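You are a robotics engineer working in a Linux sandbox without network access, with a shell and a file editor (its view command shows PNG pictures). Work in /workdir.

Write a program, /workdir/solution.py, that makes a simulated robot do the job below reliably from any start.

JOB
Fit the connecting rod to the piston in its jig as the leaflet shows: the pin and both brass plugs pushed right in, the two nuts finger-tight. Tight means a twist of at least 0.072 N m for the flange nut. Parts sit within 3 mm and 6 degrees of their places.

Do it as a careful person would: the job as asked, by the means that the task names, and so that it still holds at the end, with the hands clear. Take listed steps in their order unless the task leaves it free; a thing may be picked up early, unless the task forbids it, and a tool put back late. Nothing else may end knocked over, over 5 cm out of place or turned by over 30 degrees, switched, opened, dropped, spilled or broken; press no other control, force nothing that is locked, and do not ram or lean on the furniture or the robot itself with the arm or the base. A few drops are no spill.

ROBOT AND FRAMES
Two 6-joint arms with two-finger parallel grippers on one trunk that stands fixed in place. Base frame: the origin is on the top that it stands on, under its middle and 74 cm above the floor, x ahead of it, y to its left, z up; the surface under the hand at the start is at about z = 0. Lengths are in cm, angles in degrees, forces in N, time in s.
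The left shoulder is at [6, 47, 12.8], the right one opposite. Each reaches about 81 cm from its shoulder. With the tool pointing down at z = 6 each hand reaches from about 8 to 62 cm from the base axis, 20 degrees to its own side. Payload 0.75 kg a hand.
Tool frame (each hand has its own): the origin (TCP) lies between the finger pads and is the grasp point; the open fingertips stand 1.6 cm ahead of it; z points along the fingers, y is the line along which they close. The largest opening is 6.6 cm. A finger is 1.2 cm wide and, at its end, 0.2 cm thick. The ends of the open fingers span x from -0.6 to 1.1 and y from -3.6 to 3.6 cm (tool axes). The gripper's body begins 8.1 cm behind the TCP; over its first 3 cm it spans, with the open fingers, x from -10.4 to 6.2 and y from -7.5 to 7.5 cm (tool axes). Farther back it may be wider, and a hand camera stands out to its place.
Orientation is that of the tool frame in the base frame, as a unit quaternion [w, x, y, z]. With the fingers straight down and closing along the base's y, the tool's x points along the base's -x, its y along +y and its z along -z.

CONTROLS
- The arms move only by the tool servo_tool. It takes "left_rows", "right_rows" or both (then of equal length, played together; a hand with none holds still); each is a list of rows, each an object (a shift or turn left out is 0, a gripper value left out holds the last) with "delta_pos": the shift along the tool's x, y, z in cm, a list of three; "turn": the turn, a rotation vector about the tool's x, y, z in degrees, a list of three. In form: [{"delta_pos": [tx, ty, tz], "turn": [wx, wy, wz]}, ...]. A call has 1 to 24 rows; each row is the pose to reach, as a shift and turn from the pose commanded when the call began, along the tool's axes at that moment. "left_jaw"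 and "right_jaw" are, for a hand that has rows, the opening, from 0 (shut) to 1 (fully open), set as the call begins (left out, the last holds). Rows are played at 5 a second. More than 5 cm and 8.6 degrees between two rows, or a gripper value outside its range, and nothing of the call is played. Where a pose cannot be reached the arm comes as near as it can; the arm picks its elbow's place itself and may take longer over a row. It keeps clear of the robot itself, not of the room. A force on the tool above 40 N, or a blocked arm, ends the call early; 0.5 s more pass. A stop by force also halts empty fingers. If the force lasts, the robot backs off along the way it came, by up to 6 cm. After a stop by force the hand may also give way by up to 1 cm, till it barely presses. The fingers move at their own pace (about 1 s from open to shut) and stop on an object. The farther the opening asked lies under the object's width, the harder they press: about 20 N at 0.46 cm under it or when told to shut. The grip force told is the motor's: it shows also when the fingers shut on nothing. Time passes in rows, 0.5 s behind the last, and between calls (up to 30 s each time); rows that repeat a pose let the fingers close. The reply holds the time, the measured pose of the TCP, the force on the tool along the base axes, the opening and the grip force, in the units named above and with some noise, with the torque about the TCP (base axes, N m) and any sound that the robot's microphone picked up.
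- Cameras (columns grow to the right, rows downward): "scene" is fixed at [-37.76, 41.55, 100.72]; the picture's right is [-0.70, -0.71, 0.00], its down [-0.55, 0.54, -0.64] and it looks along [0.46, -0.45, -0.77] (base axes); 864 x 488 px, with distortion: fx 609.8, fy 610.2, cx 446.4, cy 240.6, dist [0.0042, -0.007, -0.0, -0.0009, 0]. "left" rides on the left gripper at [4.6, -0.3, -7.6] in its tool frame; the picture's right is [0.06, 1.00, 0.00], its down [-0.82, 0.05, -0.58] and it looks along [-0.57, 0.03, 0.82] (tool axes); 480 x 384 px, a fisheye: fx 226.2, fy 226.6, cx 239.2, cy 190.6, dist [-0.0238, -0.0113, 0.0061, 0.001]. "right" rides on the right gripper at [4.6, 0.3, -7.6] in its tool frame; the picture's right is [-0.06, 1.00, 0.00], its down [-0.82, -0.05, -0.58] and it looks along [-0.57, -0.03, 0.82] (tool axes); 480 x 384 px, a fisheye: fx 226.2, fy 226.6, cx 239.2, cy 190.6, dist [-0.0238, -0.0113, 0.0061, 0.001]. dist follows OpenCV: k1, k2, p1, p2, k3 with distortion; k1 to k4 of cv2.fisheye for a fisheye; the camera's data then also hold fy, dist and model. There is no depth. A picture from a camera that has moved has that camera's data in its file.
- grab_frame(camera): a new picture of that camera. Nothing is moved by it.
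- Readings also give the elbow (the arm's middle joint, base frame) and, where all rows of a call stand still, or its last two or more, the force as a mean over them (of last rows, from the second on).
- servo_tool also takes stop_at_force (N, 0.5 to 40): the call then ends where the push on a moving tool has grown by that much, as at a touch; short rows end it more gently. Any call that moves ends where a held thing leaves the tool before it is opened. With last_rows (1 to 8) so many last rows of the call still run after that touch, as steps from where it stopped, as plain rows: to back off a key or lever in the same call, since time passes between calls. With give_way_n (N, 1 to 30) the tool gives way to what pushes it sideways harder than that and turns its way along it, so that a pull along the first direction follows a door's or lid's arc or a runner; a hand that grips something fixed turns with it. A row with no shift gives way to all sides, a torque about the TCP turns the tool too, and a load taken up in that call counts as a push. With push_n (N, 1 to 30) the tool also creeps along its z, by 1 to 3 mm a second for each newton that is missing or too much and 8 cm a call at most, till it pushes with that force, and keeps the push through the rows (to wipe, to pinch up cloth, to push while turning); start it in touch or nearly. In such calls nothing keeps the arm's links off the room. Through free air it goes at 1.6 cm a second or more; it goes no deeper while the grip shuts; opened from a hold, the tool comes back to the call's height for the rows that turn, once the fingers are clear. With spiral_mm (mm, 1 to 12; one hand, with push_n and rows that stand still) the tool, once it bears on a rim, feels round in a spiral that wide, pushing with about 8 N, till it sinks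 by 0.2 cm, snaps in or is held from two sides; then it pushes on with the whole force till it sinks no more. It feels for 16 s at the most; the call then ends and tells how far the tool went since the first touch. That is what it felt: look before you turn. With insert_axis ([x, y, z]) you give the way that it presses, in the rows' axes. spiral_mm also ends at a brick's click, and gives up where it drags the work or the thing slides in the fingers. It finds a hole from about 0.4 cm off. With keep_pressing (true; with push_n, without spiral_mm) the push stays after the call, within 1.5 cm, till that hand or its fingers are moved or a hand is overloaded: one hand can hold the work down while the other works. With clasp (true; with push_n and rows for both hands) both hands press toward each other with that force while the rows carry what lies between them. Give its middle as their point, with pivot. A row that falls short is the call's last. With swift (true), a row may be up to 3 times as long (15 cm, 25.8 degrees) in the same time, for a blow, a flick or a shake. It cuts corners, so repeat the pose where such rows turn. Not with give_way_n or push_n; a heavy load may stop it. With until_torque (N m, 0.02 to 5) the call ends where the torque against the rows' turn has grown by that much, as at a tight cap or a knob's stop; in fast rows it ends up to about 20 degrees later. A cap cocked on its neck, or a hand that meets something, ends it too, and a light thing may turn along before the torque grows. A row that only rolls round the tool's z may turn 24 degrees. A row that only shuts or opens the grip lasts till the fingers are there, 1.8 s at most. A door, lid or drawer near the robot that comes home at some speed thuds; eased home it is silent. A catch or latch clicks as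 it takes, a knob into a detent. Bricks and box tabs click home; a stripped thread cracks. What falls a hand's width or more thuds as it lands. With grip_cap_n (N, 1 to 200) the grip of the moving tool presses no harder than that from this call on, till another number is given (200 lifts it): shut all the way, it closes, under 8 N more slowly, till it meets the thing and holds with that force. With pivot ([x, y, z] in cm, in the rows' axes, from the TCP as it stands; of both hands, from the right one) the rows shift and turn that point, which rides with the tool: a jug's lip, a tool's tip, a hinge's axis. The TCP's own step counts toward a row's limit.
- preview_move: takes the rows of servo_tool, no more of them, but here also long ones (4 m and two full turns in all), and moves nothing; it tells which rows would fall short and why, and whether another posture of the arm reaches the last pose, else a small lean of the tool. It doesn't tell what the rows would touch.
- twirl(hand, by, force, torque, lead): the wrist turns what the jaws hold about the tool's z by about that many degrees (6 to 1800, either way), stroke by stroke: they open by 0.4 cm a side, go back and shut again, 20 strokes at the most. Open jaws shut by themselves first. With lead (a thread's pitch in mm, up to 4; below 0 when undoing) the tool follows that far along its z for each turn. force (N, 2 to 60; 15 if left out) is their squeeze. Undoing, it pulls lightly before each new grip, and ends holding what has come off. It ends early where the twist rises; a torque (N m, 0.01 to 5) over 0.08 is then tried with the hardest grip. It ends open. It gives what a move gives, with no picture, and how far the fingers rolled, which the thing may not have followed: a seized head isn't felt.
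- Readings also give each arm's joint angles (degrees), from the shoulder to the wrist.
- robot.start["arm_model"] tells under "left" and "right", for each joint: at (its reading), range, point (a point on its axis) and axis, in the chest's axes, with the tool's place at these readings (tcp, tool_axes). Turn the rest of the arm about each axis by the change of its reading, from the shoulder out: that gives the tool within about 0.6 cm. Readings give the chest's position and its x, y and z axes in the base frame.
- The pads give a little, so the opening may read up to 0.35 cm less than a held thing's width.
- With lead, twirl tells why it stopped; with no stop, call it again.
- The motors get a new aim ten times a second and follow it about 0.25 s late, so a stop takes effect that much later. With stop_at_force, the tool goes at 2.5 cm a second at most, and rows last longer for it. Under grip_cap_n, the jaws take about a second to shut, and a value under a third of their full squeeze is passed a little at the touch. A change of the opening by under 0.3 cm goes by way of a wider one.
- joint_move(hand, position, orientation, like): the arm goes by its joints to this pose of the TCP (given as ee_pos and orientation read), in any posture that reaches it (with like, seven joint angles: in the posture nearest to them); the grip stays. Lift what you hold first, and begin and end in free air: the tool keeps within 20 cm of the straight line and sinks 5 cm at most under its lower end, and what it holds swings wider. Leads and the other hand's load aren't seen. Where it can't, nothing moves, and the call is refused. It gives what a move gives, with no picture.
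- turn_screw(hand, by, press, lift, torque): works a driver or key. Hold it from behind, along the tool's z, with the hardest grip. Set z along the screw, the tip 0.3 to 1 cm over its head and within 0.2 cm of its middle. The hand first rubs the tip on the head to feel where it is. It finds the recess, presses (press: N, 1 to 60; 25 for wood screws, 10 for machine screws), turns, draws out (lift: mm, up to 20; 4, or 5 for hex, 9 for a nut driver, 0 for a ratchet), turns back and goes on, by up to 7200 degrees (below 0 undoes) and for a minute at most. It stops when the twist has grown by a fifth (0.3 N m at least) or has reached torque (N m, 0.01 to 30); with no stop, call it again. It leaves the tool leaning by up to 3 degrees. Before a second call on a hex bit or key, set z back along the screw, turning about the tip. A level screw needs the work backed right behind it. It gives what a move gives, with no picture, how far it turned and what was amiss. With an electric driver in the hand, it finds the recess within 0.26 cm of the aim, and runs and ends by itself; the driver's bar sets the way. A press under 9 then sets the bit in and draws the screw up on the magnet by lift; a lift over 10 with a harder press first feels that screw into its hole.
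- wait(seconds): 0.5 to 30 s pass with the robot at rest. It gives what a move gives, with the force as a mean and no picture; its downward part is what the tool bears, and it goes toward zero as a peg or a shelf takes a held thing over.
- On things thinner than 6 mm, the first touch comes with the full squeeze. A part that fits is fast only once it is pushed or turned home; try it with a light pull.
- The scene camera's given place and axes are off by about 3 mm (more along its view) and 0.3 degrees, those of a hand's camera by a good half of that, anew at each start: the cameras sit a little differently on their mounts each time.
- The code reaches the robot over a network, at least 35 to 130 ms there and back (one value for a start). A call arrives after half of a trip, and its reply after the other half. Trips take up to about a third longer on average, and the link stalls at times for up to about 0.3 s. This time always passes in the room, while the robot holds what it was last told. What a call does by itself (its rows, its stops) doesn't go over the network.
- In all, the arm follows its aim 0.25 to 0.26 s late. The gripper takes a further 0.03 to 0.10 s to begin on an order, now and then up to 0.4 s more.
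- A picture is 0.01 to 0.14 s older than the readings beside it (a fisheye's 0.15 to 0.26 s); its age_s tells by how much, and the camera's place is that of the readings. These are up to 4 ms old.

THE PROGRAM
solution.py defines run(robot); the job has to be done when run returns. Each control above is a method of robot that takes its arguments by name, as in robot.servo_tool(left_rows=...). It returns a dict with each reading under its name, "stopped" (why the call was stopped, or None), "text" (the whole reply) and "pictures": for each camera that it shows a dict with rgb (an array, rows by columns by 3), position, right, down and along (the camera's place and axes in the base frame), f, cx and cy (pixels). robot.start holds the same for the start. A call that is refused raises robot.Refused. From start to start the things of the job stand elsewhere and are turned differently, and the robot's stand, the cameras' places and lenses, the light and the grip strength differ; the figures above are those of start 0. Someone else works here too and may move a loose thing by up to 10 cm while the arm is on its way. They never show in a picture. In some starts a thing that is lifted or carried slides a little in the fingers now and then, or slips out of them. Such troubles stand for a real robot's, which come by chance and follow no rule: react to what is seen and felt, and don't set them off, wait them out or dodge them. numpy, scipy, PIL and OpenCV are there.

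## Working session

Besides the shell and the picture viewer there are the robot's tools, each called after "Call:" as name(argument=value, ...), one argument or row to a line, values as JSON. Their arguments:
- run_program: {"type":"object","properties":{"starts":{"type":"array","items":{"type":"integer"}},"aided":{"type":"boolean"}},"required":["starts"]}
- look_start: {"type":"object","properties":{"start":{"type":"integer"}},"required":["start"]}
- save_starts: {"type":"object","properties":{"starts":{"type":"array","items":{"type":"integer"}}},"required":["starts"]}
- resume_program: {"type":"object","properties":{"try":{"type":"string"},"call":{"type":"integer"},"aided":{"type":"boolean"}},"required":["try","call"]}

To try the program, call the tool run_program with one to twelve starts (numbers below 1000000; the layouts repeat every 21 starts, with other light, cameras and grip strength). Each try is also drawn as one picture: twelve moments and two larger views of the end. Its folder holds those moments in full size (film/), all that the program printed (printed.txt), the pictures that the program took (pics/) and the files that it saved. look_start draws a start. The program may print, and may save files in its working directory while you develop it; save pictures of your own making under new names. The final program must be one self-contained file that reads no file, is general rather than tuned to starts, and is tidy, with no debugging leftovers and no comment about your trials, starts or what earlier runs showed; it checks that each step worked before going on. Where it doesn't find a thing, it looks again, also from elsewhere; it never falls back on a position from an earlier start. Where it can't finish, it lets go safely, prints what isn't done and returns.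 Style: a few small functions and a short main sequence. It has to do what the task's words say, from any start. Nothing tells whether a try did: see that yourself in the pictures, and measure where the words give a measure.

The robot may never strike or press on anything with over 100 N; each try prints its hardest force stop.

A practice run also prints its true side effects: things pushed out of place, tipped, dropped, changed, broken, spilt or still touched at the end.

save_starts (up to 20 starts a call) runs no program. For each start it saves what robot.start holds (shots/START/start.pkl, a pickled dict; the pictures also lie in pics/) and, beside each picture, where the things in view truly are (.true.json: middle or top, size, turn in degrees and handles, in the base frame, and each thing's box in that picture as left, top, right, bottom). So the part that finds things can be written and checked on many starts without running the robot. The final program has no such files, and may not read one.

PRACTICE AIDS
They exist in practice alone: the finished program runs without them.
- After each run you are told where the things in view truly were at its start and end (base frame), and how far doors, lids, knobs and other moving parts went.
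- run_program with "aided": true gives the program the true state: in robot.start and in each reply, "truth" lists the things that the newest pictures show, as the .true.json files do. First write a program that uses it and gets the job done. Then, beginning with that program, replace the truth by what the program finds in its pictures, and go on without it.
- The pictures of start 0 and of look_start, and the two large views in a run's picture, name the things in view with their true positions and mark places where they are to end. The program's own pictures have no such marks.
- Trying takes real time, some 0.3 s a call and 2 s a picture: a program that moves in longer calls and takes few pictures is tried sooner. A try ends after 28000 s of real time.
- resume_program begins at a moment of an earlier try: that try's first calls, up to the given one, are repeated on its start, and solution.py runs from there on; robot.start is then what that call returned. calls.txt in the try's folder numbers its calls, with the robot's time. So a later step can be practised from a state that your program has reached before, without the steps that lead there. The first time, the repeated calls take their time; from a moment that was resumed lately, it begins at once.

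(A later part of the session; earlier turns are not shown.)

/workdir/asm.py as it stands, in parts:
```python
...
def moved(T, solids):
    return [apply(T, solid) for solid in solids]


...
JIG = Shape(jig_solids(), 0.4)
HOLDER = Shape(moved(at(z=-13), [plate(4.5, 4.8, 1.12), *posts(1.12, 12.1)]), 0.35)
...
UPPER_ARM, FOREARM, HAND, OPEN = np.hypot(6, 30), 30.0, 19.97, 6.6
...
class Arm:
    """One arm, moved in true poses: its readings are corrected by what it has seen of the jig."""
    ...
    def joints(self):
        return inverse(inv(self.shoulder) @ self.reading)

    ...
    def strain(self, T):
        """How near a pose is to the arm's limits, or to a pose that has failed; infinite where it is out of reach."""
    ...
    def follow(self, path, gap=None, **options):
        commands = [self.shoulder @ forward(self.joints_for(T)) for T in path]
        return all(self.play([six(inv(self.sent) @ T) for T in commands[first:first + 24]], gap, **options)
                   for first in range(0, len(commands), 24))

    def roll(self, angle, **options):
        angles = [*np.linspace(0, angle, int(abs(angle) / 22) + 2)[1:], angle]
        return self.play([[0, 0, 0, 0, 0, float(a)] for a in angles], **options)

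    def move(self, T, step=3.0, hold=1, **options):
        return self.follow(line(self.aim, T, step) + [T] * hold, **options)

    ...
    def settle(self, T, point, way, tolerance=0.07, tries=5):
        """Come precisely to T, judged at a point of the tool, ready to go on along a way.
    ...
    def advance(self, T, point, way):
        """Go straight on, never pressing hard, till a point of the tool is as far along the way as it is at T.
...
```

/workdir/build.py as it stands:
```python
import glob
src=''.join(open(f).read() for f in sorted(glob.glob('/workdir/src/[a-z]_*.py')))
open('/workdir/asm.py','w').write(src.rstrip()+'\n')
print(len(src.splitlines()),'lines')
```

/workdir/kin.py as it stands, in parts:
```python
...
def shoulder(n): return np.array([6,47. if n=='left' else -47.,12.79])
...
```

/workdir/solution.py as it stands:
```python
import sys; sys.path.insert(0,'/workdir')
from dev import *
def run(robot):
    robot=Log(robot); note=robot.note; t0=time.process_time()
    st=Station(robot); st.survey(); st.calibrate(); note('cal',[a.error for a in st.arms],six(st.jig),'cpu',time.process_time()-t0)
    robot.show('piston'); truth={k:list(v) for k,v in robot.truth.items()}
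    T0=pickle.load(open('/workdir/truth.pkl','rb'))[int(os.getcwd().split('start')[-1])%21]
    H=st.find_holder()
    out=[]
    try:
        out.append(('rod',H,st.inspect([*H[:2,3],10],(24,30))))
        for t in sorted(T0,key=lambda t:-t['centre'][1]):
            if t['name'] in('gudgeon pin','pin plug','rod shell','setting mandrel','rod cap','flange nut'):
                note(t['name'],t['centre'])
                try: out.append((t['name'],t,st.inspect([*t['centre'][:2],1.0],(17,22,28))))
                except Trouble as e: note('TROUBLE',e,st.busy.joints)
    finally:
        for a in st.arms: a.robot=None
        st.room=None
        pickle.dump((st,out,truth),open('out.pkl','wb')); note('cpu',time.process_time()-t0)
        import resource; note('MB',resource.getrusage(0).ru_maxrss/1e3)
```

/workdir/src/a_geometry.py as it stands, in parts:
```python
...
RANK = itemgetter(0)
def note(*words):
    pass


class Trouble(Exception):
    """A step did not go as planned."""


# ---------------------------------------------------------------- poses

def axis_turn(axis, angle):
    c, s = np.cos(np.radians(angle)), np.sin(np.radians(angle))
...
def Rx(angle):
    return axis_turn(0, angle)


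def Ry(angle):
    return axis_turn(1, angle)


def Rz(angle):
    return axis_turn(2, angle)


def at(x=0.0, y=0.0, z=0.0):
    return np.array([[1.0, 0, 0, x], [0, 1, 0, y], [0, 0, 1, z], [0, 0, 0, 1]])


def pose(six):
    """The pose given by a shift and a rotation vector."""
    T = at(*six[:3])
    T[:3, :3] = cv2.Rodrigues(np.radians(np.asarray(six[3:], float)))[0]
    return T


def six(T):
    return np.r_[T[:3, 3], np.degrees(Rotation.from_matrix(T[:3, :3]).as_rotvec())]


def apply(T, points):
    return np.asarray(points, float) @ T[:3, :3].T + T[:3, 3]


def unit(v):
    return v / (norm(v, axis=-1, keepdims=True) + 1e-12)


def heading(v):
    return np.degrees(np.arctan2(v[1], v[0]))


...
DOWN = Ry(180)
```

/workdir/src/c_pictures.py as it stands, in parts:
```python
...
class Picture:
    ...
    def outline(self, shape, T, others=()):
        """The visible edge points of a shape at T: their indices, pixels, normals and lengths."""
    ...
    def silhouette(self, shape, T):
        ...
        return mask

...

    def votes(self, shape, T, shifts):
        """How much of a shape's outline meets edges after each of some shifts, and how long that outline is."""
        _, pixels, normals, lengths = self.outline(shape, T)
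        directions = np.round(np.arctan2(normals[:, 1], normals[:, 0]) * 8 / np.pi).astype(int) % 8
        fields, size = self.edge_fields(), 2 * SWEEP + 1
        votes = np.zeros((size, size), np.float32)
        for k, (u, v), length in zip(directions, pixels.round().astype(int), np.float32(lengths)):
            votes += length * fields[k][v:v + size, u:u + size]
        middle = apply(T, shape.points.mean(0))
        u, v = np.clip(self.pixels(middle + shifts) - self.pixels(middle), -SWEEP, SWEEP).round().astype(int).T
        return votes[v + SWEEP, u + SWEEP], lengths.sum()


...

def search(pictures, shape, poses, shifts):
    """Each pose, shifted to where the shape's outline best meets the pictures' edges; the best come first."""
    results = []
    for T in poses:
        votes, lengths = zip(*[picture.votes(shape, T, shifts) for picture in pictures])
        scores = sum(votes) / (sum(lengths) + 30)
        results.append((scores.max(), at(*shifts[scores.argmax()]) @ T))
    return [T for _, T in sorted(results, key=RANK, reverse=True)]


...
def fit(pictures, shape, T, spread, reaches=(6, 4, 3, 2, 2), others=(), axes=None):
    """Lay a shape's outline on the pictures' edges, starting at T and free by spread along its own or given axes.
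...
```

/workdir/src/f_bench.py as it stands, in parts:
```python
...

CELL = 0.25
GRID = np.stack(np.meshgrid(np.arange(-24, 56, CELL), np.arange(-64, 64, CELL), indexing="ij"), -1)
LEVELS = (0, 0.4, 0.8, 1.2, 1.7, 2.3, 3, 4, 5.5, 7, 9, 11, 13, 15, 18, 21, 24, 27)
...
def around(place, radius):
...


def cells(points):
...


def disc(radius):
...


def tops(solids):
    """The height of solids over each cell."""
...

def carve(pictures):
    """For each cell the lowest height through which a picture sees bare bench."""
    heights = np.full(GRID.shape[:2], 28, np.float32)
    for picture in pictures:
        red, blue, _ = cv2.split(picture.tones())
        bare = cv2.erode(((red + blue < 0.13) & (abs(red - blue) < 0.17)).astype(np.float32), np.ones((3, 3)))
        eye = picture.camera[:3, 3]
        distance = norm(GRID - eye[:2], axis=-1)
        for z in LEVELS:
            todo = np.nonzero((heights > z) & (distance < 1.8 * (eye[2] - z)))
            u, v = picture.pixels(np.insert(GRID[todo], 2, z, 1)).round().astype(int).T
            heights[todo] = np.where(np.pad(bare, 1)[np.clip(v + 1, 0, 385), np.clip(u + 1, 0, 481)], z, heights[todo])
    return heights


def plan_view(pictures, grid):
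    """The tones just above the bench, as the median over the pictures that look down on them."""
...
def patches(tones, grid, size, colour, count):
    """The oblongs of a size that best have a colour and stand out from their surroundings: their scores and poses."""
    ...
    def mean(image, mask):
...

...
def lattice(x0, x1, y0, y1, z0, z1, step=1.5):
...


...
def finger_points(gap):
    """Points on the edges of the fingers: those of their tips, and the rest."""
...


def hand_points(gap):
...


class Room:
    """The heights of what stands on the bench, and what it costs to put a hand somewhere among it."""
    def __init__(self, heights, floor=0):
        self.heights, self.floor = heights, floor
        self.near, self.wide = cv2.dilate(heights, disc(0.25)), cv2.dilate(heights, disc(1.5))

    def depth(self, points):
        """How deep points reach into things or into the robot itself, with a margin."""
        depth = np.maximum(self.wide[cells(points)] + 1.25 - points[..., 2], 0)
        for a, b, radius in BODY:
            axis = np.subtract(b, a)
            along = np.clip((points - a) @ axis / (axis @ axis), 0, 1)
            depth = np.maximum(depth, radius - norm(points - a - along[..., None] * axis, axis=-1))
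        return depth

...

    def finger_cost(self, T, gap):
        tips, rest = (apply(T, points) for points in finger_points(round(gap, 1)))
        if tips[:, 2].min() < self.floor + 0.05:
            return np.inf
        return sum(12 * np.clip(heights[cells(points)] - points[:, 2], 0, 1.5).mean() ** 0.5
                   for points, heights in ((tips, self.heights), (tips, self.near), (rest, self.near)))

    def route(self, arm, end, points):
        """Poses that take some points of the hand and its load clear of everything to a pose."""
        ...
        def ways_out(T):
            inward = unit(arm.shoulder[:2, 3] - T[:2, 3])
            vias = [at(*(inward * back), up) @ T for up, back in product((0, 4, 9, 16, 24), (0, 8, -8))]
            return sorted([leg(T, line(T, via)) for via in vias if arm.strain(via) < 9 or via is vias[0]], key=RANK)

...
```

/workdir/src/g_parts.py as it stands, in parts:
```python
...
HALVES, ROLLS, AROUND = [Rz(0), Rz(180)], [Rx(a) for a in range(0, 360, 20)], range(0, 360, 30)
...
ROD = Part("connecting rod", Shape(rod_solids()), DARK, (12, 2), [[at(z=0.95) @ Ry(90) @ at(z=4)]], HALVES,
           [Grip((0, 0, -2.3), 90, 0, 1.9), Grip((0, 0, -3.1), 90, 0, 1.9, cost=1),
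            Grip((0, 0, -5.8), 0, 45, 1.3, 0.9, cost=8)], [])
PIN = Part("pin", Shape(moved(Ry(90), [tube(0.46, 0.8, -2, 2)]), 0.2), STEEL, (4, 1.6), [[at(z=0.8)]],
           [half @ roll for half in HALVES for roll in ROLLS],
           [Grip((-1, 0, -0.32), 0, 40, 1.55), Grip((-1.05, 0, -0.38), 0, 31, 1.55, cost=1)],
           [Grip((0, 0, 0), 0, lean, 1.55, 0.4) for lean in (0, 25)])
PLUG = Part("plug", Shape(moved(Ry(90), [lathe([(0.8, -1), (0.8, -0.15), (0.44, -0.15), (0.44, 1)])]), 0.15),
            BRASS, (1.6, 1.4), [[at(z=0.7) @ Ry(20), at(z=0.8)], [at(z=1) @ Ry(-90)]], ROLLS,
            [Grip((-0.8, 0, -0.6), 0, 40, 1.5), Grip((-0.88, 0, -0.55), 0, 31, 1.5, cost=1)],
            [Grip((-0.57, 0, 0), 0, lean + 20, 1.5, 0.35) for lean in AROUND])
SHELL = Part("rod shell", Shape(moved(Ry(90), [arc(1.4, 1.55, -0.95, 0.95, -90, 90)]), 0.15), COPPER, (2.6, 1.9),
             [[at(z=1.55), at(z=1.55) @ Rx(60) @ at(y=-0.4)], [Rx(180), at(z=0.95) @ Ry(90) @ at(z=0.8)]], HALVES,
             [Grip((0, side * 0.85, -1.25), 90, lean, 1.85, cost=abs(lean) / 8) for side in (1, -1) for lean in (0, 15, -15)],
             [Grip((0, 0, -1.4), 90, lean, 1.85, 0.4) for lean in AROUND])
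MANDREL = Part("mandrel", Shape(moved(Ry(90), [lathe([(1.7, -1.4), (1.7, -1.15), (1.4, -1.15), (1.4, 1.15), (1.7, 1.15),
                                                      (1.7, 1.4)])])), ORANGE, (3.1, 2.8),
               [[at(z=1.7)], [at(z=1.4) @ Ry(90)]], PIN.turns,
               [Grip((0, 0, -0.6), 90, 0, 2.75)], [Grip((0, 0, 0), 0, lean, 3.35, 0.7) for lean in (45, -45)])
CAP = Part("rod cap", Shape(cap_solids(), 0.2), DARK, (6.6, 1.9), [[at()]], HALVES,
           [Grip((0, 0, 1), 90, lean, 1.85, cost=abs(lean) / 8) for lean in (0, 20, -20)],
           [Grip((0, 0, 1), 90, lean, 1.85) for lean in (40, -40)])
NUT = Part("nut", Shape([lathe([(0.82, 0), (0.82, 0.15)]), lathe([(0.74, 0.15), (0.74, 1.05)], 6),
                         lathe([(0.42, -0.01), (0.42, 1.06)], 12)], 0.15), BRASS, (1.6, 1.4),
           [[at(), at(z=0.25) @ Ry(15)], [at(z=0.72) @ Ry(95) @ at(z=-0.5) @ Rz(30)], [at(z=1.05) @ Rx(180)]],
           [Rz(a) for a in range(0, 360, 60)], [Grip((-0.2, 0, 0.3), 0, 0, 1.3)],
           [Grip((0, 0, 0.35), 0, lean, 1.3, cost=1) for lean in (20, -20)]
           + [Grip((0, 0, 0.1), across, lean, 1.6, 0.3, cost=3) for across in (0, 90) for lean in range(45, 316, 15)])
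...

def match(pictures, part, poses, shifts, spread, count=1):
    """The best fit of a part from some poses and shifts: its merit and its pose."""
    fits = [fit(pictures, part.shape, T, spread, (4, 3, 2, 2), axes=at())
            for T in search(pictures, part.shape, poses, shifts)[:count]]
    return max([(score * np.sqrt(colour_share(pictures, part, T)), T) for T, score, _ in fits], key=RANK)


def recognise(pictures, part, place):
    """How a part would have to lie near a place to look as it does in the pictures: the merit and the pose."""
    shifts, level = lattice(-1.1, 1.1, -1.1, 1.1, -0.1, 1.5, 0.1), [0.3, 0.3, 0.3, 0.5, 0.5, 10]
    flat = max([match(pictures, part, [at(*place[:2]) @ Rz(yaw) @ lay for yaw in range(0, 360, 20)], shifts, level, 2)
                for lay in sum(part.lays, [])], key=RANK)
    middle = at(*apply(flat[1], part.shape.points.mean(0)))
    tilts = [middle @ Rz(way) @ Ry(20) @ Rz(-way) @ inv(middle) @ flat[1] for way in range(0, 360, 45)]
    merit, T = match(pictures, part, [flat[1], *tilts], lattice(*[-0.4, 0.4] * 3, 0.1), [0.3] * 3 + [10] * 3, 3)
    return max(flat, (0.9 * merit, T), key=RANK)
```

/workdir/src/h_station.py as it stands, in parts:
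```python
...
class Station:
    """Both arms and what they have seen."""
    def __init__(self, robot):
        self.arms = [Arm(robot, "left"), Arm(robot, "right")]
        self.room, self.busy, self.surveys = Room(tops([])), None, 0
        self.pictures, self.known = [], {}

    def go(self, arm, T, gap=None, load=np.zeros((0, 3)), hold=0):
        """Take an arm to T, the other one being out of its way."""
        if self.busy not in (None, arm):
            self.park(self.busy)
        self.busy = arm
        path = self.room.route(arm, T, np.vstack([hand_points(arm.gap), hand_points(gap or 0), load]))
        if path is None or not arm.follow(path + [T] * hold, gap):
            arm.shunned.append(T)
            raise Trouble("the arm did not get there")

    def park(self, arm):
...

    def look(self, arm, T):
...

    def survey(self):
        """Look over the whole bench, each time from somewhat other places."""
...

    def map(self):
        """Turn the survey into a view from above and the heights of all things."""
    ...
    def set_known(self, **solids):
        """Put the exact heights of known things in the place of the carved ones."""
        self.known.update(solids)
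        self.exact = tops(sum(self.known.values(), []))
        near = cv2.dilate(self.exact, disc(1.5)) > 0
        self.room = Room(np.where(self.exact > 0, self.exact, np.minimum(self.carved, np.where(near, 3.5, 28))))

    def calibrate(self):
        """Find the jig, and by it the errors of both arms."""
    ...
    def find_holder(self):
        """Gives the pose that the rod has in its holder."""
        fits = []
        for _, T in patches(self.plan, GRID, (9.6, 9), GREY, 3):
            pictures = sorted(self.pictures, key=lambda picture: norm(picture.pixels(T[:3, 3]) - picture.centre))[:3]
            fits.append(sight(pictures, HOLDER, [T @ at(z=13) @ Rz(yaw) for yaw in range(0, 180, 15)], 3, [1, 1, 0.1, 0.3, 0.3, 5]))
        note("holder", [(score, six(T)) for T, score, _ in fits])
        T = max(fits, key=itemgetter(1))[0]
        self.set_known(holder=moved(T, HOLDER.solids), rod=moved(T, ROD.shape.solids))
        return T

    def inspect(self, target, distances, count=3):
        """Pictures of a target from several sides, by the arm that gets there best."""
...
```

```bash
cd /workdir && for r in 016 017 018 019; do echo == $r; sed -n '3,60p' runs/${r}_start9/solution.py | cut -c1-260; done; cat v.py; cat sheet.py
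```

```text
== 016
def run(robot):
    robot=Log(robot); note=robot.note
    arms,kw=restore(robot,'014_start9/rodin'); cal=kw['cal']; anchor(cal); L,R=arms; J=cal.jig; pics=[]
    O=at(0,26.3,.8)@Rz(57); G=slant(40,-.6,-.05)
    go(L,at(z=14)@O@G,gap=3.0); go(L,at(z=4)@O@G); pics.append(L.look())
    O,sc,_=fit(pics,PIN,pics[0].best_shift(PIN,O,12),[.5,.5,.01,.01,.01,5]); O[2,3]=.8; O=at(*O[:3,3])@Rz(heading(O[:,0])); O,sc,_=fit(pics,PIN,O,[.5,.5,.01,.01,.01,5]); note('pin',six(O),sc)
    A=L.settle(at(z=2)@O@G,[0,0,1.6],[.5,0,1.5],.1); pics.append(L.look())
    L.move(at(z=-2)@A,.7,2); note(state(L),six(inv(O@G)@L.tool)); L.grip(0); note(state(L),six(inv(O@G)@L.tool)); G=inv(O)@L.tool; pics.append(L.look())
    L.move(at(z=14)@A,2,2); note(state(L)); robot.show('gudgeon pin'); note('believed',(L.tool@inv(G))[:3,3]); pics.append(L.look())
    goal=J@at(z=7.2); tip=apply(inv(G),[2,0,0])
    go(L,at(0,5,10)@goal@at(-5.5)@G); L.move(at(0,2,1)@goal@at(-5.5)@G,2,2); pics.append(L.look())
    A=L.settle(goal@at(-5.4)@G,tip,[.6,1.3,.6]); pics.append(L.look()); robot.show('gudgeon pin'); note(L.joints)
    save(robot,'pinover',arms,cal=cal,A=A,goal=goal,G=G,pics=pics)
    for d in (.4,.8,1.2,1.6,2,2.4,2.8,3.1):
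        L.move(at(0,-d,0)@A,.4,2); note(d,state(L),apply(inv(goal)@L.tool,tip))
    robot.show('gudgeon pin'); pics.append(L.look()); L.grip(2.6); L.move(at(0,1,1)@A,1.5); robot.show('gudgeon pin','piston','connecting rod'); pics.append(L.look())
    save(robot,'pinin',arms,cal=cal,pics=pics)
== 017
def run(robot):
    robot=Log(robot); note=robot.note
    arms,kw=restore(robot,'016_start9/pinin'); cal=kw['cal']; L,R=arms; J=cal.jig; pics=[]
    goal=J@at(z=7.2); P=slant(40,0,-.2); tip=[-.17,0,1.6]
    L.move(goal@at(-5.5)@P); L.grip(0); A=L.settle(goal@at(-5)@P,tip,[.6,1.3,.6],.1,3)
    for d in (.8,1.4,2,2.3,2.6):
        L.move(at(0,-d,0)@A,.4,2); note(d,state(L),apply(inv(goal)@L.tool,tip))
    L.move(at(0,1,0)@A,1); robot.show('gudgeon pin'); L.grip(6.6); pics.append(L.look()); L.move(at(0,6,12)@A)
    O=locate(L,PLUG,[at(z=.7)@Ry(20)],(4.4,19.7),(-60,-110),pics)
    G=pick(robot,L,O,slant(40,-.4,-.3),3.0,pics,16); robot.show('pin plug'); note('believed',six(L.tool@inv(G)))
    tip=apply(inv(G),[1,0,0])
    go(L,at(0,5,10)@goal@at(-4.5)@G); L.move(at(0,2,1)@goal@at(-4.5)@G,2,2)
    A=L.settle(goal@at(-4.4)@G,tip,[.6,1.3,.6]); pics.append(L.look()); robot.show('pin plug'); note(L.joints)
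    save(robot,'plugover',arms,cal=cal,A=A,goal=goal,G=G,pics=pics)
    for d in (.4,.8,1.1,1.4,1.7,2,2.3):
        L.move(at(0,-d,0)@A,.4,2); note(d,state(L),apply(inv(goal)@L.tool,tip))
    robot.show('gudgeon pin','pin plug'); pics.append(L.look()); L.grip(2.6); L.move(at(0,1,1)@A,1.5); robot.show('gudgeon pin','pin plug'); pics.append(L.look())
    tip=[-.17,0,1.6]; L.move(goal@at(-5.5)@P); L.grip(0); A=L.settle(goal@at(-4.2)@P,tip,[.6,1.3,.6],.1,3)
    for d in (.6,1,1.4,1.8,2.2):
        L.move(at(0,-d,0)@A,.4,2); note(d,state(L),apply(inv(goal)@L.tool,tip)); robot.show('gudgeon pin','pin plug')
    L.move(at(0,1,0)@A,1); L.grip(6.6); pics.append(L.look()); L.move(at(0,6,12)@A)
    save(robot,'plugin',arms,cal=cal,pics=pics)
== 018
def run(robot):
    robot=Log(robot); note=robot.note
    arms,kw=restore(robot,'017_start9/plugin'); cal=kw['cal']; L,R=arms; J=cal.jig; pics=[]
    goals=[J@at(z=17.2)@Rz(a) for a in (0,180)]
    go(L,at(22,20,26)@DOWN)
    O=locate(L,SHELL,[at(z=1.55)],(23,12.1),(-60,-110),pics,19); G=top(.85,-1.25); O=nearest(L,[O,O@Rz(180)],G)
    G=pick(robot,L,O,G,3.2,pics,22); robot.show('rod shell'); note('believed',six(L.tool@inv(G)))
    put(robot,L,nearest(L,goals,G),G,1.8,[1,.6,.3,.1],'rod shell',pics,3); park(L); L.grip(6.6)
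    save(robot,'shell',arms,cal=cal,pics=pics)
    O=locate(R,MANDREL,[at(z=1.7)],(27.4,-31.1),(30,70),pics,19); G=top(0,-.6); O=nearest(R,[O,O@Rz(180)],G)
    G=pick(robot,R,O,G,4.4,pics,22); robot.show('setting mandrel'); note('believed',six(R.tool@inv(G)))
    put(robot,R,nearest(R,goals,G),G,2.2,[1.5,.8,.3,0,-.3],'setting mandrel',pics,4); robot.show('rod shell'); park(R); R.grip(6.6)
    save(robot,'mandrel',arms,cal=cal,pics=pics)
    O=locate(L,CAP,[at()],(33.4,3.4),(-90,-110),pics,22,70); G=top(0,1.2); O=nearest(L,[O,O@Rz(180)],G)
    G=pick(robot,L,O,G,3.4,pics,18); robot.show('rod cap'); note('believed',six(L.tool@inv(G))); go(L,at(18,10,26)@L.aim@inv(at(*L.aim[:3,3])) if 0 else at(22,10,26)@DOWN)
    put(robot,L,nearest(L,goals,G),G,3.8,[3.2,2.8,2.2,1.5,.7],'rod cap',pics,3); robot.show('rod shell','setting mandrel'); park(L); L.grip(6.6)
    save(robot,'cap',arms,cal=cal,pics=pics)
== 019
def run(robot):
    robot=Log(robot); note=robot.note
    arms,kw=restore(robot,'018_start9/mandrel'); cal=kw['cal']; L,R=arms; J=cal.jig; pics=[]
    goals=[J@at(z=17.2)@Rz(a) for a in (0,180)]
    O=locate(L,CAP,[at()],(33.4,3.4),(-90,-110),pics,22,70); G=top(0,1.0); O=nearest(L,[O,O@Rz(180)],G)
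    G=pick(robot,L,O,G,3.4,pics,18); robot.show('rod cap'); note('believed',six(L.tool@inv(G))); go(L,at(22,10,26)@DOWN)
    put(robot,L,nearest(L,goals,G),G,3.8,[3.2,2.8,2.2,1.5,.9],'rod cap',pics,3); robot.show('rod shell','setting mandrel'); park(L); L.grip(6.6)
    save(robot,'cap',arms,cal=cal,pics=pics)
    O=locate(R,NUT,[at()],(5.6,-19.4),(60,110),pics,17); G=at(z=1.85)@DOWN; O=nearest(R,[O@Rz(a) for a in range(30,360,60)],G@Rz(30))@Rz(-30)
    O=nearest(R,[O@Rz(a) for a in range(0,360,60)],G)
    G=pick(robot,R,O,G,2.8,pics,22); robot.show('flange nut'); note('believed',six(R.tool@inv(G)),'in hand',six(inv(G)))
    goal=nearest(R,[J@at(0,2.55,20.5)@Rz(a) for a in range(0,360,30)],G)
    put(robot,R,goal,G,.6,[.2,-.1,-.4,-.7],'flange nut',pics,0); pics.append(R.look())
    save(robot,'nuton',arms,cal=cal,pics=pics,goal=goal,G=G)
    for k in range(3):
        R.reply=robot.twirl(hand='right',by=720,lead=1.25,torque=.08); note(state(R),six(inv(goal)@R.tool@inv(G)),R.joints); robot.show('flange nut','rod cap'); pics.append(R.look())
    save(robot,'twirled',arms,cal=cal,pics=pics,goal=goal,G=G)
import glob,sys
from sheet import sheet
run,pat,n=sys.argv[1],sys.argv[2],sys.argv[3]
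f=sorted(glob.glob(f'runs/{run}*/pics/*{pat}.png')); f=[x for x in f if 'scene' not in x or pat=='scene']
f=eval('f['+n+']')
if len(sys.argv)>4: sheet(f,'tmp/a.png',4,2,True,[120,40,360,260])
else: sheet(f,'tmp/a.png',4,1,True)
import cv2,glob,numpy as np,sys
def sheet(files,out,cols=3,scale=1.5,flip=True,crop=None):
    ims=[]
    for x in files:
        im=cv2.imread(x) if isinstance(x,str) else x
        if crop: im=im[crop[1]:crop[3],crop[0]:crop[2]]
        if flip: im=im[::-1,::-1]
        im=cv2.resize(np.ascontiguousarray(im),None,fx=scale,fy=scale,interpolation=cv2.INTER_CUBIC)
        if isinstance(x,str): cv2.putText(im,x.split('/')[-1][:-4],(5,18),0,0.6,(0,255,255),1)
        ims.append(im)
    h=max(i.shape[0] for i in ims); w=max(i.shape[1] for i in ims)
    ims=[cv2.copyMakeBorder(i,0,h-i.shape[0],0,w-i.shape[1],0) for i in ims]
    while len(ims)%cols: ims.append(np.zeros_like(ims[0]))
    cv2.imwrite(out,np.vstack([np.hstack(ims[i:i+cols]) for i in range(0,len(ims),cols)]))
```

```bash
cd /workdir && python - <<'E'
import re
def sub(f,a,b,n=1):
    s=open(f).read(); assert a in s,(f,a); open(f,'w').write(s.replace(a,b) if n==0 else s.replace(a,b,n))
c='src/c_pictures.py'
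sub(c,'''    def votes(self, shape, T, shifts):''','''    def votes(self, shape, T, shifts, others):''')
sub(c,'''_, pixels, normals, lengths = self.outline(shape, T)
''','''_, pixels, normals, lengths = self.outline(shape, T, others)
''')
sub(c,'def search(pictures, shape, poses, shifts):','def search(pictures, shape, poses, shifts, others=()):')
sub(c,'picture.votes(shape, T, shifts)','picture.votes(shape, T, shifts, others)')
g='src/g_parts.py'
sub(g,'''def match(pictures, part, poses, shifts, spread, count=1):''','''def match(pictures, part, poses, shifts, spread, count=1, others=(), axes=at()):''')
sub(g,'''(4, 3, 2, 2), axes=at())
            for T in search(pictures, part.shape, poses, shifts)[:count]]''','''(4, 3, 2, 2), others, axes)
            for T in search(pictures, part.shape, poses, shifts, others)[:count]]''')
sub(g,'''    middle = at(*apply(flat[1], part.shape.points.mean(0)))
    tilts = [middle @ Rz(way) @ Ry(20) @ Rz(-way) @ inv(middle) @ flat[1] for way in range(0, 360, 45)]
    merit, T = match(pictures, part, [flat[1], *tilts], lattice(*[-0.4, 0.4] * 3, 0.1), [0.3] * 3 + [10] * 3, 3)
''','''    merit, T = match(pictures, part, tilts(part, flat[1], 20), lattice(*[-0.4, 0.4] * 3, 0.1), [0.3] * 3 + [10] * 3, 3)
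''')
sub(g,'''def recognise(''','''def tilts(part, T, angle):
    """A part's pose, and that pose tilted in eight directions."""
    middle = at(*apply(T, part.shape.points.mean(0)))
    return [T] + [middle @ Rz(way) @ Ry(angle) @ Rz(-way) @ inv(middle) @ T for way in range(0, 360, 45)]


def recognise(''')
f='src/f_bench.py'
sub(f,'''def carve(pictures):
    """For each cell the lowest height through which a picture sees bare bench."""''','''def carve(pictures, ignored=None):
    """For each cell the lowest height through which a picture sees bare bench, or the ignored shape at its pose."""''')
sub(f,'''        bare = cv2.erode(((red + blue < 0.13) & (abs(red - blue) < 0.17)).astype(np.float32), np.ones((3, 3)))
''','''        bare = np.uint8((red + blue < 0.13) & (abs(red - blue) < 0.17))
        if ignored:
            bare |= cv2.dilate(picture.silhouette(*ignored), np.ones((7, 7)))
        bare = cv2.erode(bare, np.ones((3, 3)))
''')
sub(f,'''        self.near, self.wide = cv2.dilate(heights, disc(0.25)), cv2.dilate(heights, disc(1.5))
''','''        self.near, self.close, self.wide = (cv2.dilate(heights, disc(radius)) for radius in (0.25, 0.75, 1.5))
''')
sub(f,'''        depth = np.maximum(self.wide[cells(points)] + 1.25 - points[..., 2], 0)
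''','''        index, level = cells(points), points[..., 2] - 1.25
        depth = np.maximum(self.close[index] - level, np.clip(self.wide[index] - level, 0, 0.3))
''')
sub(f,'''    def finger_cost(self, T, gap):
        tips, rest = (apply(T, points) for points in finger_points(round(gap, 1)))
        if tips[:, 2].min() < self.floor + 0.05:
            return np.inf
        return sum(12 * np.clip(heights[cells(points)] - points[:, 2], 0, 1.5).mean() ** 0.5
                   for points, heights in ((tips, self.heights), (tips, self.near), (rest, self.near)))
''','''    def grip_cost(self, arm, T, gap):
        """The cost of reaching down to T with open fingers."""
        tips, rest = (apply(T, points) for points in finger_points(round(gap, 1)))
        cost = np.inf if tips[:, 2].min() < self.floor + 0.05 else self.cost(arm, T)
        if cost < np.inf:
            cost += arm.strain(at(z=LIFT) @ T) + arm.strain(T @ at(z=-LIFT)) + 8 * abs(T[2, 1]) + sum(
                12 * np.clip(heights[cells(points)] - points[:, 2], 0, 1.5).mean() ** 0.5
                for points, heights in ((tips, self.heights), (tips, self.near), (rest, self.near)))
        return cost
''')
sub(f,'''            inward = unit(arm.shoulder[:2, 3] - T[:2, 3])
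            vias = [at(*(inward * back), up) @ T for up, back in product((0, 4, 9, 16, 24), (0, 8, -8))]
''','''            inward, sideways = unit(arm.shoulder[:2, 3] - T[:2, 3]), unit(T[:2, 1])
            vias = [at(*(inward * back), up) @ T for up, back in product((0, 4, 9, 16, 24), (0, 8, -8))]
            vias += [at(*(sideways * step)) @ T for step in (7, -7)]
''')
sub(f,'CELL = 0.25\n','CELL, LIFT = 0.25, 4.5\n')
h='src/h_station.py'
sub(h,'''        self.pictures, self.known = [], {}
''','''        self.pictures, self.known, self.leads, self.load = [], {}, [], None
''')
sub(h,'''    def go(self, arm, T, gap=None, load=np.zeros((0, 3)), hold=0):''','''    def go(self, arm, T, gap=None, hold=0):''')
sub(h,'''        path = self.room.route(arm, T, np.vstack([hand_points(arm.gap), hand_points(gap or 0), load]))
''','''        points = [hand_points(arm.gap), self.load.points if self.load else hand_points(gap or 0)]
        path = self.room.route(arm, T, np.vstack(points))
''')
sub(h,'''        self.room = Room(np.where(self.exact > 0, self.exact, np.minimum(self.carved, np.where(near, 3.5, 28))))
''','''        self.heights = np.where(self.exact > 0, self.exact, np.minimum(self.carved, np.where(near, 3.5, 28)))
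        self.room = Room(np.maximum(self.heights, 2))

    def room_about(self, pictures, part, T):
        """What close pictures show to stand round a part."""
        seen = np.minimum(carve(pictures, (part.shape, T)), np.maximum(self.heights, 3.5))
        floor = max(apply(T, part.shape.points)[:, 2].min() - 0.1, 0)
        return Room(np.where(around(T[:3, 3], 8) & (self.exact == 0), seen, self.heights), floor if floor > 0.3 else 0)

    def forget(self, part, T):
        """Strike a part that has been taken off the map."""
        self.plan[cv2.dilate(tops(moved(at(z=1) @ T, part.shape.solids)), disc(1)) > 0] = 0
        self.leads = [lead for lead in self.leads if norm(lead[1][:2] - T[:2, 3]) > 2]
''')
E
cat > src/i_finding.py <<'E'
# ---------------------------------------------------------------- finding parts

RIVALS = {PLUG: NUT, NUT: PLUG}
DOUBTFUL, SURE = 0.17, 0.26


def spot(station, pictures, part, place):
    """The likeliest part of a kind within 12 cm of a place: its merit and its pose."""
    i, j = cells(place)
    grid, best = GRID[max(i - 48, 0):i + 48, max(j - 48, 0):j + 48], (0, None)
    for score, patch in patches(plan_view(pictures, grid), grid, part.size, part.colour, 4):
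        if best[0] < SURE and score > 0.08:
            merit, T = recognise(pictures, part, patch[:3, 3])
            rival = recognise(pictures, RIVALS[part], patch[:3, 3])[0] if part in RIVALS else 0
            note("spot", part.name, score, merit, rival, six(T))
            if rival > max(merit, DOUBTFUL):
                station.leads.append((RIVALS[part], T[:3, 3]))
            else:
                best = max(best, (merit, T), key=RANK)
    return best


def locate(station, part):
    """The pose of a loose part and close pictures of it. The bench is surveyed anew where it is not found."""
    for attempt in range(3):
        if attempt:
            station.survey()
            station.map()
        leads = [place for kind, place in station.leads[::-1] if kind is part]
        station.leads = [lead for lead in station.leads if lead[0] is not part]
        best = (DOUBTFUL, None, None)
        for place in leads[:2] + [T[:3, 3] for _, T in patches(station.plan, GRID, part.size, part.colour, 4)]:
            note("look for", part.name, place)
            if best[0] < SURE and all(norm(place[:2] - other[:2]) > 1.5 for _, other in station.leads):
                pictures = station.inspect([*place[:2], 1], (17, 22, 28))
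                if len(pictures) > 1:
                    best = max(best, (*spot(station, pictures, part, place), pictures), key=RANK)
        if best[2]:
            return best[1:]
    raise Lost(f"the {part.name} is not to be found")


def examine(station, part, T):
    """Look at a part that should be about at T among the known things: its merit, its pose and the pictures."""
    pictures = station.inspect(T[:3, 3], (17, 22, 28), 2)
    if not pictures:
        raise Trouble(f"there is no view of the {part.name}")
    others = [solid for name, solids in station.known.items() if name != part.name for solid in solids]
    merit, found = match(pictures, part, tilts(part, T, 12), lattice(*[-0.8, 0.8] * 3, 0.1), [0.3] * 3 + [8] * 3, 2, others)
    note("examine", part.name, merit, six(inv(T) @ found))
    return merit, found, pictures


E
cat > src/j_handling.py <<'E'
# ---------------------------------------------------------------- choosing a grip

UP, TIP, PLAY, STEEPEST = np.array([0, 0, 1.0]), np.array([0.315, 0, 1.6]), 1.2, -0.47


@dataclass
class Seat:
    """Where a part is to go along a way. It is free, and it is let go, so far short of there."""
    pose: np.ndarray
    way: np.ndarray
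    free: float
    release: float
    cost: float = 0
    on_bench: bool = False

    def short(self, distance):
        return at(*(-distance * self.way)) @ self.pose


def best_seat(station, arm, hold, seats):
    """The seat that an arm serves best with the tool at hold in the part's frame, and the cost of it."""
    return min([(seat.cost + station.room.cost(arm, seat.short(seat.release) @ hold)
                 + arm.strain(seat.short(seat.free + 1) @ hold), seat) for seat in seats], key=RANK)


def grips_at(room, arms, part, T, grips):
    """The ways to take a part that lies at T, the cheapest first: cost, arm, grip and tool pose."""
    tools = [(grip, T @ turn @ grip.pose) for grip, turn in product(grips, part.turns)]
    options = [(grip.cost + room.grip_cost(arm, tool, grip.width + PLAY), arm, grip, tool)
               for grip, tool in tools if tool[2, 2] < STEEPEST for arm in arms]
    return sorted([option for option in options if option[0] < np.inf], key=RANK)


def direct_grip(station, room, part, T, seat_costs):
    """The cheapest grip with which a part at T goes to its seat."""
    options = [(cost + seat_costs[arm, grip], arm, grip, tool)
               for (arm, grip), onward in seat_costs.items() if onward < np.inf
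               for cost, _, _, tool in grips_at(room, [arm], part, T, [grip])]
    return min(options, key=RANK, default=(np.inf,))


def free_places(station, part):
    """Poses on bare bench, the nearest to the jig first."""
    bare = cv2.erode(np.uint8(station.bench & (station.heights < 0.5)), disc(part.size[0] / 2 + 2.5))
    places = sorted(GRID[::14, ::14][bare[::14, ::14] > 0], key=lambda place: norm((place - station.jig[:2, 3]) * [1, 2]))
    return [at(*place) @ Rz(yaw) for place in places[:24] for yaw in AROUND]


def detour(station, part, picks, seat_costs, limit):
    """The cheapest of some picks that lays a part on the bench such that it can be fitted from there, and that seat."""
    room, places, onward = Room(station.heights), free_places(station, part), {}
    best = (limit, None, None)
    for pick, (rank, lays) in product(picks, enumerate(part.lays)):
        cost, arm, grip, _ = pick
        for (k, lay), turn in product(enumerate(lays), part.turns):
            for n, place in enumerate(places if (lay @ turn @ grip.pose)[2, 2] < STEEPEST else []):
                if cost + 40 * rank + 2 > best[0]:
                    break
                total = cost + 40 * rank + room.grip_cost(arm, at(z=0.1) @ place @ lay @ turn @ grip.pose, grip.width + PLAY)
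                if rank == 0 and total < best[0]:
                    if (n, k) not in onward:
                        onward[n, k] = direct_grip(station, room, part, place @ lays[0], seat_costs)[0]
                    total += onward[n, k]
                if total < best[0]:
                    best = (total, pick, Seat(place @ lay @ turn, -UP, 1.5, 0.05, on_bench=True))
    return best


def choose(station, room, part, T, seats):
    """The arm, grip and tool pose with which to take a part, and its seats: its own, or one on the bench first."""
    seat_costs = {(arm, grip): best_seat(station, arm, grip.pose, seats)[0] for arm, grip in product(station.arms, part.grips)}
    cost, *direct = direct_grip(station, room, part, T, seat_costs)
    picks = grips_at(room, station.arms, part, T, part.spare + part.grips)
    least = min(seat_costs.values())
    total, pick, seat = detour(station, part, picks, {key: c - least for key, c in seat_costs.items()}, min(cost - least - 10, 150))
    note("choose", part.name, "direct", cost, "seat", least, "detour", total, pick and (pick[0], pick[1].name, six(seat.pose)))
    if pick:
        return *pick[1:], [seat]
    if not direct:
        raise Trouble(f"the {part.name} is out of reach")
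    return *direct, seats


# ---------------------------------------------------------------- taking and placing

class Load:
    """A part in a hand."""

    def __init__(self, arm, part, grip, pose):
        self.arm, self.part, self.grip, self.pose = arm, part, grip, pose

    @property
    def points(self):
        return apply(self.pose, self.part.shape.points[::4])

    def measure(self):
        """See how the part really sits between the fingers. Gives the picture."""
        picture = self.arm.look()
        tool = picture.tool
        poses = [tool @ at(*TIP) @ Ry(angle) @ at(*-TIP) @ self.pose for angle in (0, 10, -10, 20, -20)]
        shifts = np.outer(np.linspace(-0.5, 0.5, 21), tool[:3, :3] @ [0.91, 0, 0.42])
        merit, T = match([picture], self.part, poses, shifts, [0.15, 0.02, 0.15, 0.3, 6, 0.5], 2, axes=tool)
        note("in hand", self.part.name, merit, self.arm.gap, six(at(*-TIP) @ inv(tool) @ T @ inv(self.pose) @ at(*TIP)))
        if self.arm.gap < 0.7:
            raise Trouble(f"the {self.part.name} has slipped out")
        if merit > 0.1:
            self.pose = inv(tool) @ T
        return picture


def take(station, part, T, arm, grip, tool):
    """Take a part that was seen at T, with a last look from just above it."""
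    station.leads.append((part, T[:3, 3]))
    station.go(arm, tool @ at(z=-LIFT), grip.width + PLAY, hold=2)
    others = [solid for name, solids in station.known.items() if name != part.name for solid in solids]
    merit, seen = match([arm.look()], part, [T], lattice(-0.8, 0.8, -0.8, 0.8, 0, 0, 0.05), [0.3, 0.3, 0.1, 1, 1, 4], 1, others)
    note("last look", part.name, merit, seen[:3, 3] - T[:3, 3], six(seen @ inv(T))[3:])
    if merit < 0.12:
        raise Trouble(f"the {part.name} is no longer there")
    aim, way = seen @ inv(T) @ tool, tool[:3, 2]
    arm.settle(aim @ at(z=-2.5), TIP, way, 0.1, 3)
    missing = arm.advance(aim, TIP, way)
    if missing < 0.4:
        arm.grip(0)
    miss = six(at(*-TIP) @ inv(arm.tool) @ aim @ at(*TIP))
    note("gripped", part.name, missing, arm.gap, miss)
    if abs(arm.gap - grip.width) > 0.35:
        arm.shunned.append(tool)
        let_go(station, arm, grip.width + PLAY)
        raise Trouble(f"the {part.name} was not gripped well")
    station.load = Load(arm, part, grip, at(*TIP) @ pose(miss * [1, 0, 1, 0, 1, 0]) @ at(*-TIP) @ inv(grip.pose))
    station.set_known(**{part.name: []})
    arm.move(at(z=LIFT) @ arm.aim, 1.5, 2)
    station.load.measure()
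    station.forget(part, T)


def let_go(station, arm, gap):
    arm.grip(gap)
    station.load = None
    arm.move(arm.aim @ at(z=-LIFT), 1.5, 2)


def jig_offset(station, picture):
    """The small correction of poses by which the jig lies where a picture shows it."""
    load = station.load
    others = moved(picture.tool @ load.pose, load.part.shape.solids) + station.known[ROD.name]
    T, score, _ = fit([picture], JIG, station.jig, [0.1, 0.1, 0.1, 0.1, 0.1, 0.2], (4, 3, 2, 2), others)
    note("jig offset", score, apply(T @ inv(station.jig), picture.tool[:3, 3]) - picture.tool[:3, 3])
    return T @ inv(station.jig) if score > 0.3 else at()


def insert(station, seats):
    """Bring the load to the best of some seats, trying a little to each side where it meets a rim. Gives that seat."""
    load, arm = station.load, station.load.arm
    cost, seat = best_seat(station, arm, inv(load.pose), seats)
    if cost == np.inf:
        raise Trouble(f"the {load.part.name} is not held so that it can be fitted")
    way = seat.way @ seat.pose[:3, :3]
    nose, sideways = way * (load.part.shape.points @ way).max(), np.linalg.svd([way])[2][1:]
    station.go(arm, seat.short(seat.free + 1.2) @ inv(load.pose))
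    for offset in [(0, 0), (0, 0), (0.1, 0), (-0.1, 0), (0, 0.1), (0, -0.1)]:
        arm.move(seat.short(seat.free) @ inv(load.pose), 1, 2)
        picture = load.measure()
        shift, hold = at() if seat.on_bench else jig_offset(station, picture), at(*(offset @ sideways)) @ inv(load.pose)
        point = apply(load.pose, nose)
        arm.settle(shift @ seat.short(seat.free) @ hold, point, seat.way, 0.3 if seat.on_bench else 0.06, 6)
        missing = arm.advance(shift @ seat.short(seat.release) @ hold, point, seat.way)
        note("inserted", load.part.name, missing, offset)
        if missing < 0.25 or seat.on_bench:
            return seat
    arm.move(seat.short(seat.free + 1.2) @ inv(load.pose), 1, 2)
    raise Trouble(f"the {load.part.name} does not go in")


def lay_aside(station):
    """Lay what a hand holds on the bench."""
    load = station.load
    if load.arm.gap > 0.7:
        seats = [Seat(place @ lay @ turn, -UP, 1.5, 0.05, on_bench=True) for place in free_places(station, load.part)[::5]
                 for lays in load.part.lays for lay in lays for turn in load.part.turns
                 if (lay @ turn @ inv(load.pose))[2, 2] < STEEPEST]
        insert(station, seats)
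    station.leads.append((load.part, load.arm.tool[:3, 3]))
    let_go(station, load.arm, load.grip.width + PLAY)


E
cat > src/k_steps.py <<'E'
# ---------------------------------------------------------------- the steps

BORE, SPLIT, CAP_HEIGHT, STUD_Y, PITCH = 7.2, 17.2, 2.25, 2.55, 0.125


def install(station, part, seats, finish, source=None):
    """Find a part, bring it to one of its seats and finish it there, over again until that has worked.

    The source is a pose at which to look first. Gives the part's pose in the end.
    """
    for _ in range(10):
        try:
            if station.load:
                lay_aside(station)
            merit, T, pictures = (0, None, None) if source is None else examine(station, part, source)
            if merit < DOUBTFUL:
                source = None
                station.set_known(**{part.name: []})
                T, pictures = locate(station, part)
            arm, grip, tool, goals = choose(station, station.room_about(pictures, part, T), part, T, seats)
            take(station, part, T, arm, grip, tool)
            seat = insert(station, goals)
            if seat.on_bench:
                station.leads.append((part, seat.pose[:3, 3]))
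                let_go(station, arm, grip.width + PLAY)
            else:
                source = seat.pose
                return finish(station, part, seat)
        except (Trouble, station.refused) as trouble:
            note("TROUBLE", part.name, trouble)
    raise Lost(f"the {part.name} could not be fitted")


def drop_in(station, part, seat):
    """Let a part go and see that it sits in its place."""
    let_go(station, station.load.arm, station.load.grip.width + PLAY)
    merit, T, _ = examine(station, part, seat.pose)
    miss = six(inv(seat.pose) @ T)
    if merit > 0.12:
        station.set_known(**{part.name: moved(T, part.shape.solids)})
    if merit < 0.12 or norm(miss[:3]) > 0.35 or norm(miss[4:]) > 8:
        raise Trouble(f"the {part.name} does not sit right")
    return T


def push_in(depth):
    """Let a part go in the bore and push it on with the shut fingertips, until its end is so far from the middle."""
    def finish(station, part, seat):
        arm, tail = station.load.arm, part.shape.points[:, 0].min()
        end = at(*station.jig[:2, 3], BORE) @ at(*-seat.pose[:3, 3]) @ seat.pose @ at(-depth, 0, -0.35)
        tool = end @ Ry(140) @ at(0.17, 0, -1.6)
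        let_go(station, arm, 2.6)
        arm.grip(0)
        start = seat.short(seat.release - tail + 0.7)[:3, 3] @ seat.way - end[:3, 3] @ seat.way
        arm.settle(at(*(start * seat.way)) @ tool, TIP, seat.way, 0.1, 3)
        missing = arm.advance(tool, TIP, seat.way)
        note("pushed", part.name, missing)
        arm.move(at(*(-2 * seat.way)) @ arm.aim, 1)
        let_go(station, arm, OPEN)
        arm.look()
        return seat.pose
    return finish


def bore_seats(jig, centre, free, release, sides):
    poses = [(jig @ Rz(side) @ at(centre, 0, BORE) @ Rx(roll), roll) for side in sides for roll in (0, 20, -20, 40, -40)]
    return [Seat(T, T[:3, 0], free, release, abs(roll) / 8) for T, roll in poses]


def top_seats(T, free, release, turns=HALVES):
    return [Seat(T @ turn, -UP, free, release) for turn in turns]


def hover(arm, target):
    """Bring the fingertips to a height and about over a point."""
    for _ in range(4):
        miss = target - apply(arm.tool, (0, 0, 1.6))
        note("hover", miss)
        if abs(miss[2]) < 0.1 and norm(miss[:2]) < 0.2:
            break
        arm.move(at(*(miss * [0.5, 0.5, 0.8])) @ arm.aim, 0.5, 2)


def screw_on(station, part, seat):
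    """Run a nut down its stud stroke by stroke, and tighten it."""
    arm, height = station.load.arm, seat.release
    for _ in range(16):
        start = arm.joints[5]
        free = arm.roll(120 - start, until_torque=0.09)
        height -= PITCH * (arm.joints[5] - start) / 360
        note("stroke", arm.joints[5] - start, height, apply(arm.tool, (0, 0, 1.6)) - seat.pose[:3, 3], arm.gap)
        arm.grip(2.4)
        station.load = None
        if not free:
            break
        arm.roll(-240)
        hover(arm, seat.short(max(height, 0) + 0.45)[:3, 3])
        arm.grip(0)
    turn = at(*seat.short(0.42)[:3, 3]) @ Rz(heading(arm.tool[:, 0]) + 180 + 60 * (arm.joints[5] > 60)) @ DOWN
    arm.move(at(z=2) @ arm.aim, 1)
    arm.move(at(z=2) @ turn @ at(*-TIP))
    arm.settle(at(z=1) @ turn @ at(*-TIP), TIP, -UP, 0.1, 3)
    arm.advance(turn @ at(*-TIP), TIP, -UP)
    arm.grip(0)
    start = arm.joints[5]
    arm.follow([arm.aim @ at(*TIP) @ Rz(angle) @ at(*-TIP) for angle in range(2, 40, 2)], until_torque=0.12)
    note("tightened", arm.joints[5] - start, arm.gap, arm.reply[arm.name + "_torque"])
    let_go(station, arm, 2.6)
    merit, T, _ = examine(station, part, seat.pose @ Rz(heading(arm.tool[:, 0]) - heading(seat.pose[:, 0])))
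    return T


def assemble(station):
    station.survey()
    station.calibrate()
    jig = station.jig
    rod = install(station, ROD, top_seats(jig @ at(z=SPLIT), 4.3, 0.05), drop_in, station.find_holder())
    pin = install(station, PIN, bore_seats(jig, 0, 5.6, 2.25, (0, 180)), push_in(2.4))
    side = 180 * (pin[:3, 0] @ jig[:3, 0] < 0)
    install(station, PLUG, bore_seats(jig, -1.8, 2.7, 0.85, [side]), push_in(2.7))
    install(station, PLUG, bore_seats(jig, -1.8, 2.7, 0.85, [side + 180]), push_in(2.9))
    rod = at(*rod[:2, 3], SPLIT) @ Rz(heading(rod[:, 0]))
    install(station, SHELL, top_seats(rod, 2.2, 0.5), drop_in)
    install(station, MANDREL, top_seats(rod, 2.6, 0.05), drop_in)
    install(station, CAP, top_seats(rod, 4, 0.8), drop_in)
    for y in (STUD_Y, -STUD_Y):
        install(station, NUT, top_seats(rod @ at(0, y, CAP_HEIGHT), 1.7, 0.75, [Rz(a) for a in AROUND]), screw_on)


def run(robot):
    station = Station(robot)
    try:
        assemble(station)
    except (Trouble, Lost) as trouble:
        print("Not finished:", trouble)
    if station.busy:
        station.park(station.busy)
E
python - <<'E'
def sub(f,a,b):
    s=open(f).read(); assert a in s,(f,a); open(f,'w').write(s.replace(a,b,1))
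sub('/workdir/src/a_geometry.py','''    """A step did not go as planned."""
''','''    """A step did not go as planned."""


class Lost(Exception):
    """The job cannot be finished."""
''')
sub('/workdir/src/h_station.py','''        self.arms = [Arm(robot, "left"), Arm(robot, "right")]
''','''        self.arms, self.refused = [Arm(robot, "left"), Arm(robot, "right")], robot.Refused
''')
sub('/workdir/src/h_station.py','self.set_known(holder=moved(T, HOLDER.solids), rod=moved(T, ROD.shape.solids))','self.set_known(holder=moved(T, HOLDER.solids), **{ROD.name: moved(T, ROD.shape.solids)})')
E
python build.py
```

```text
1380 lines
```

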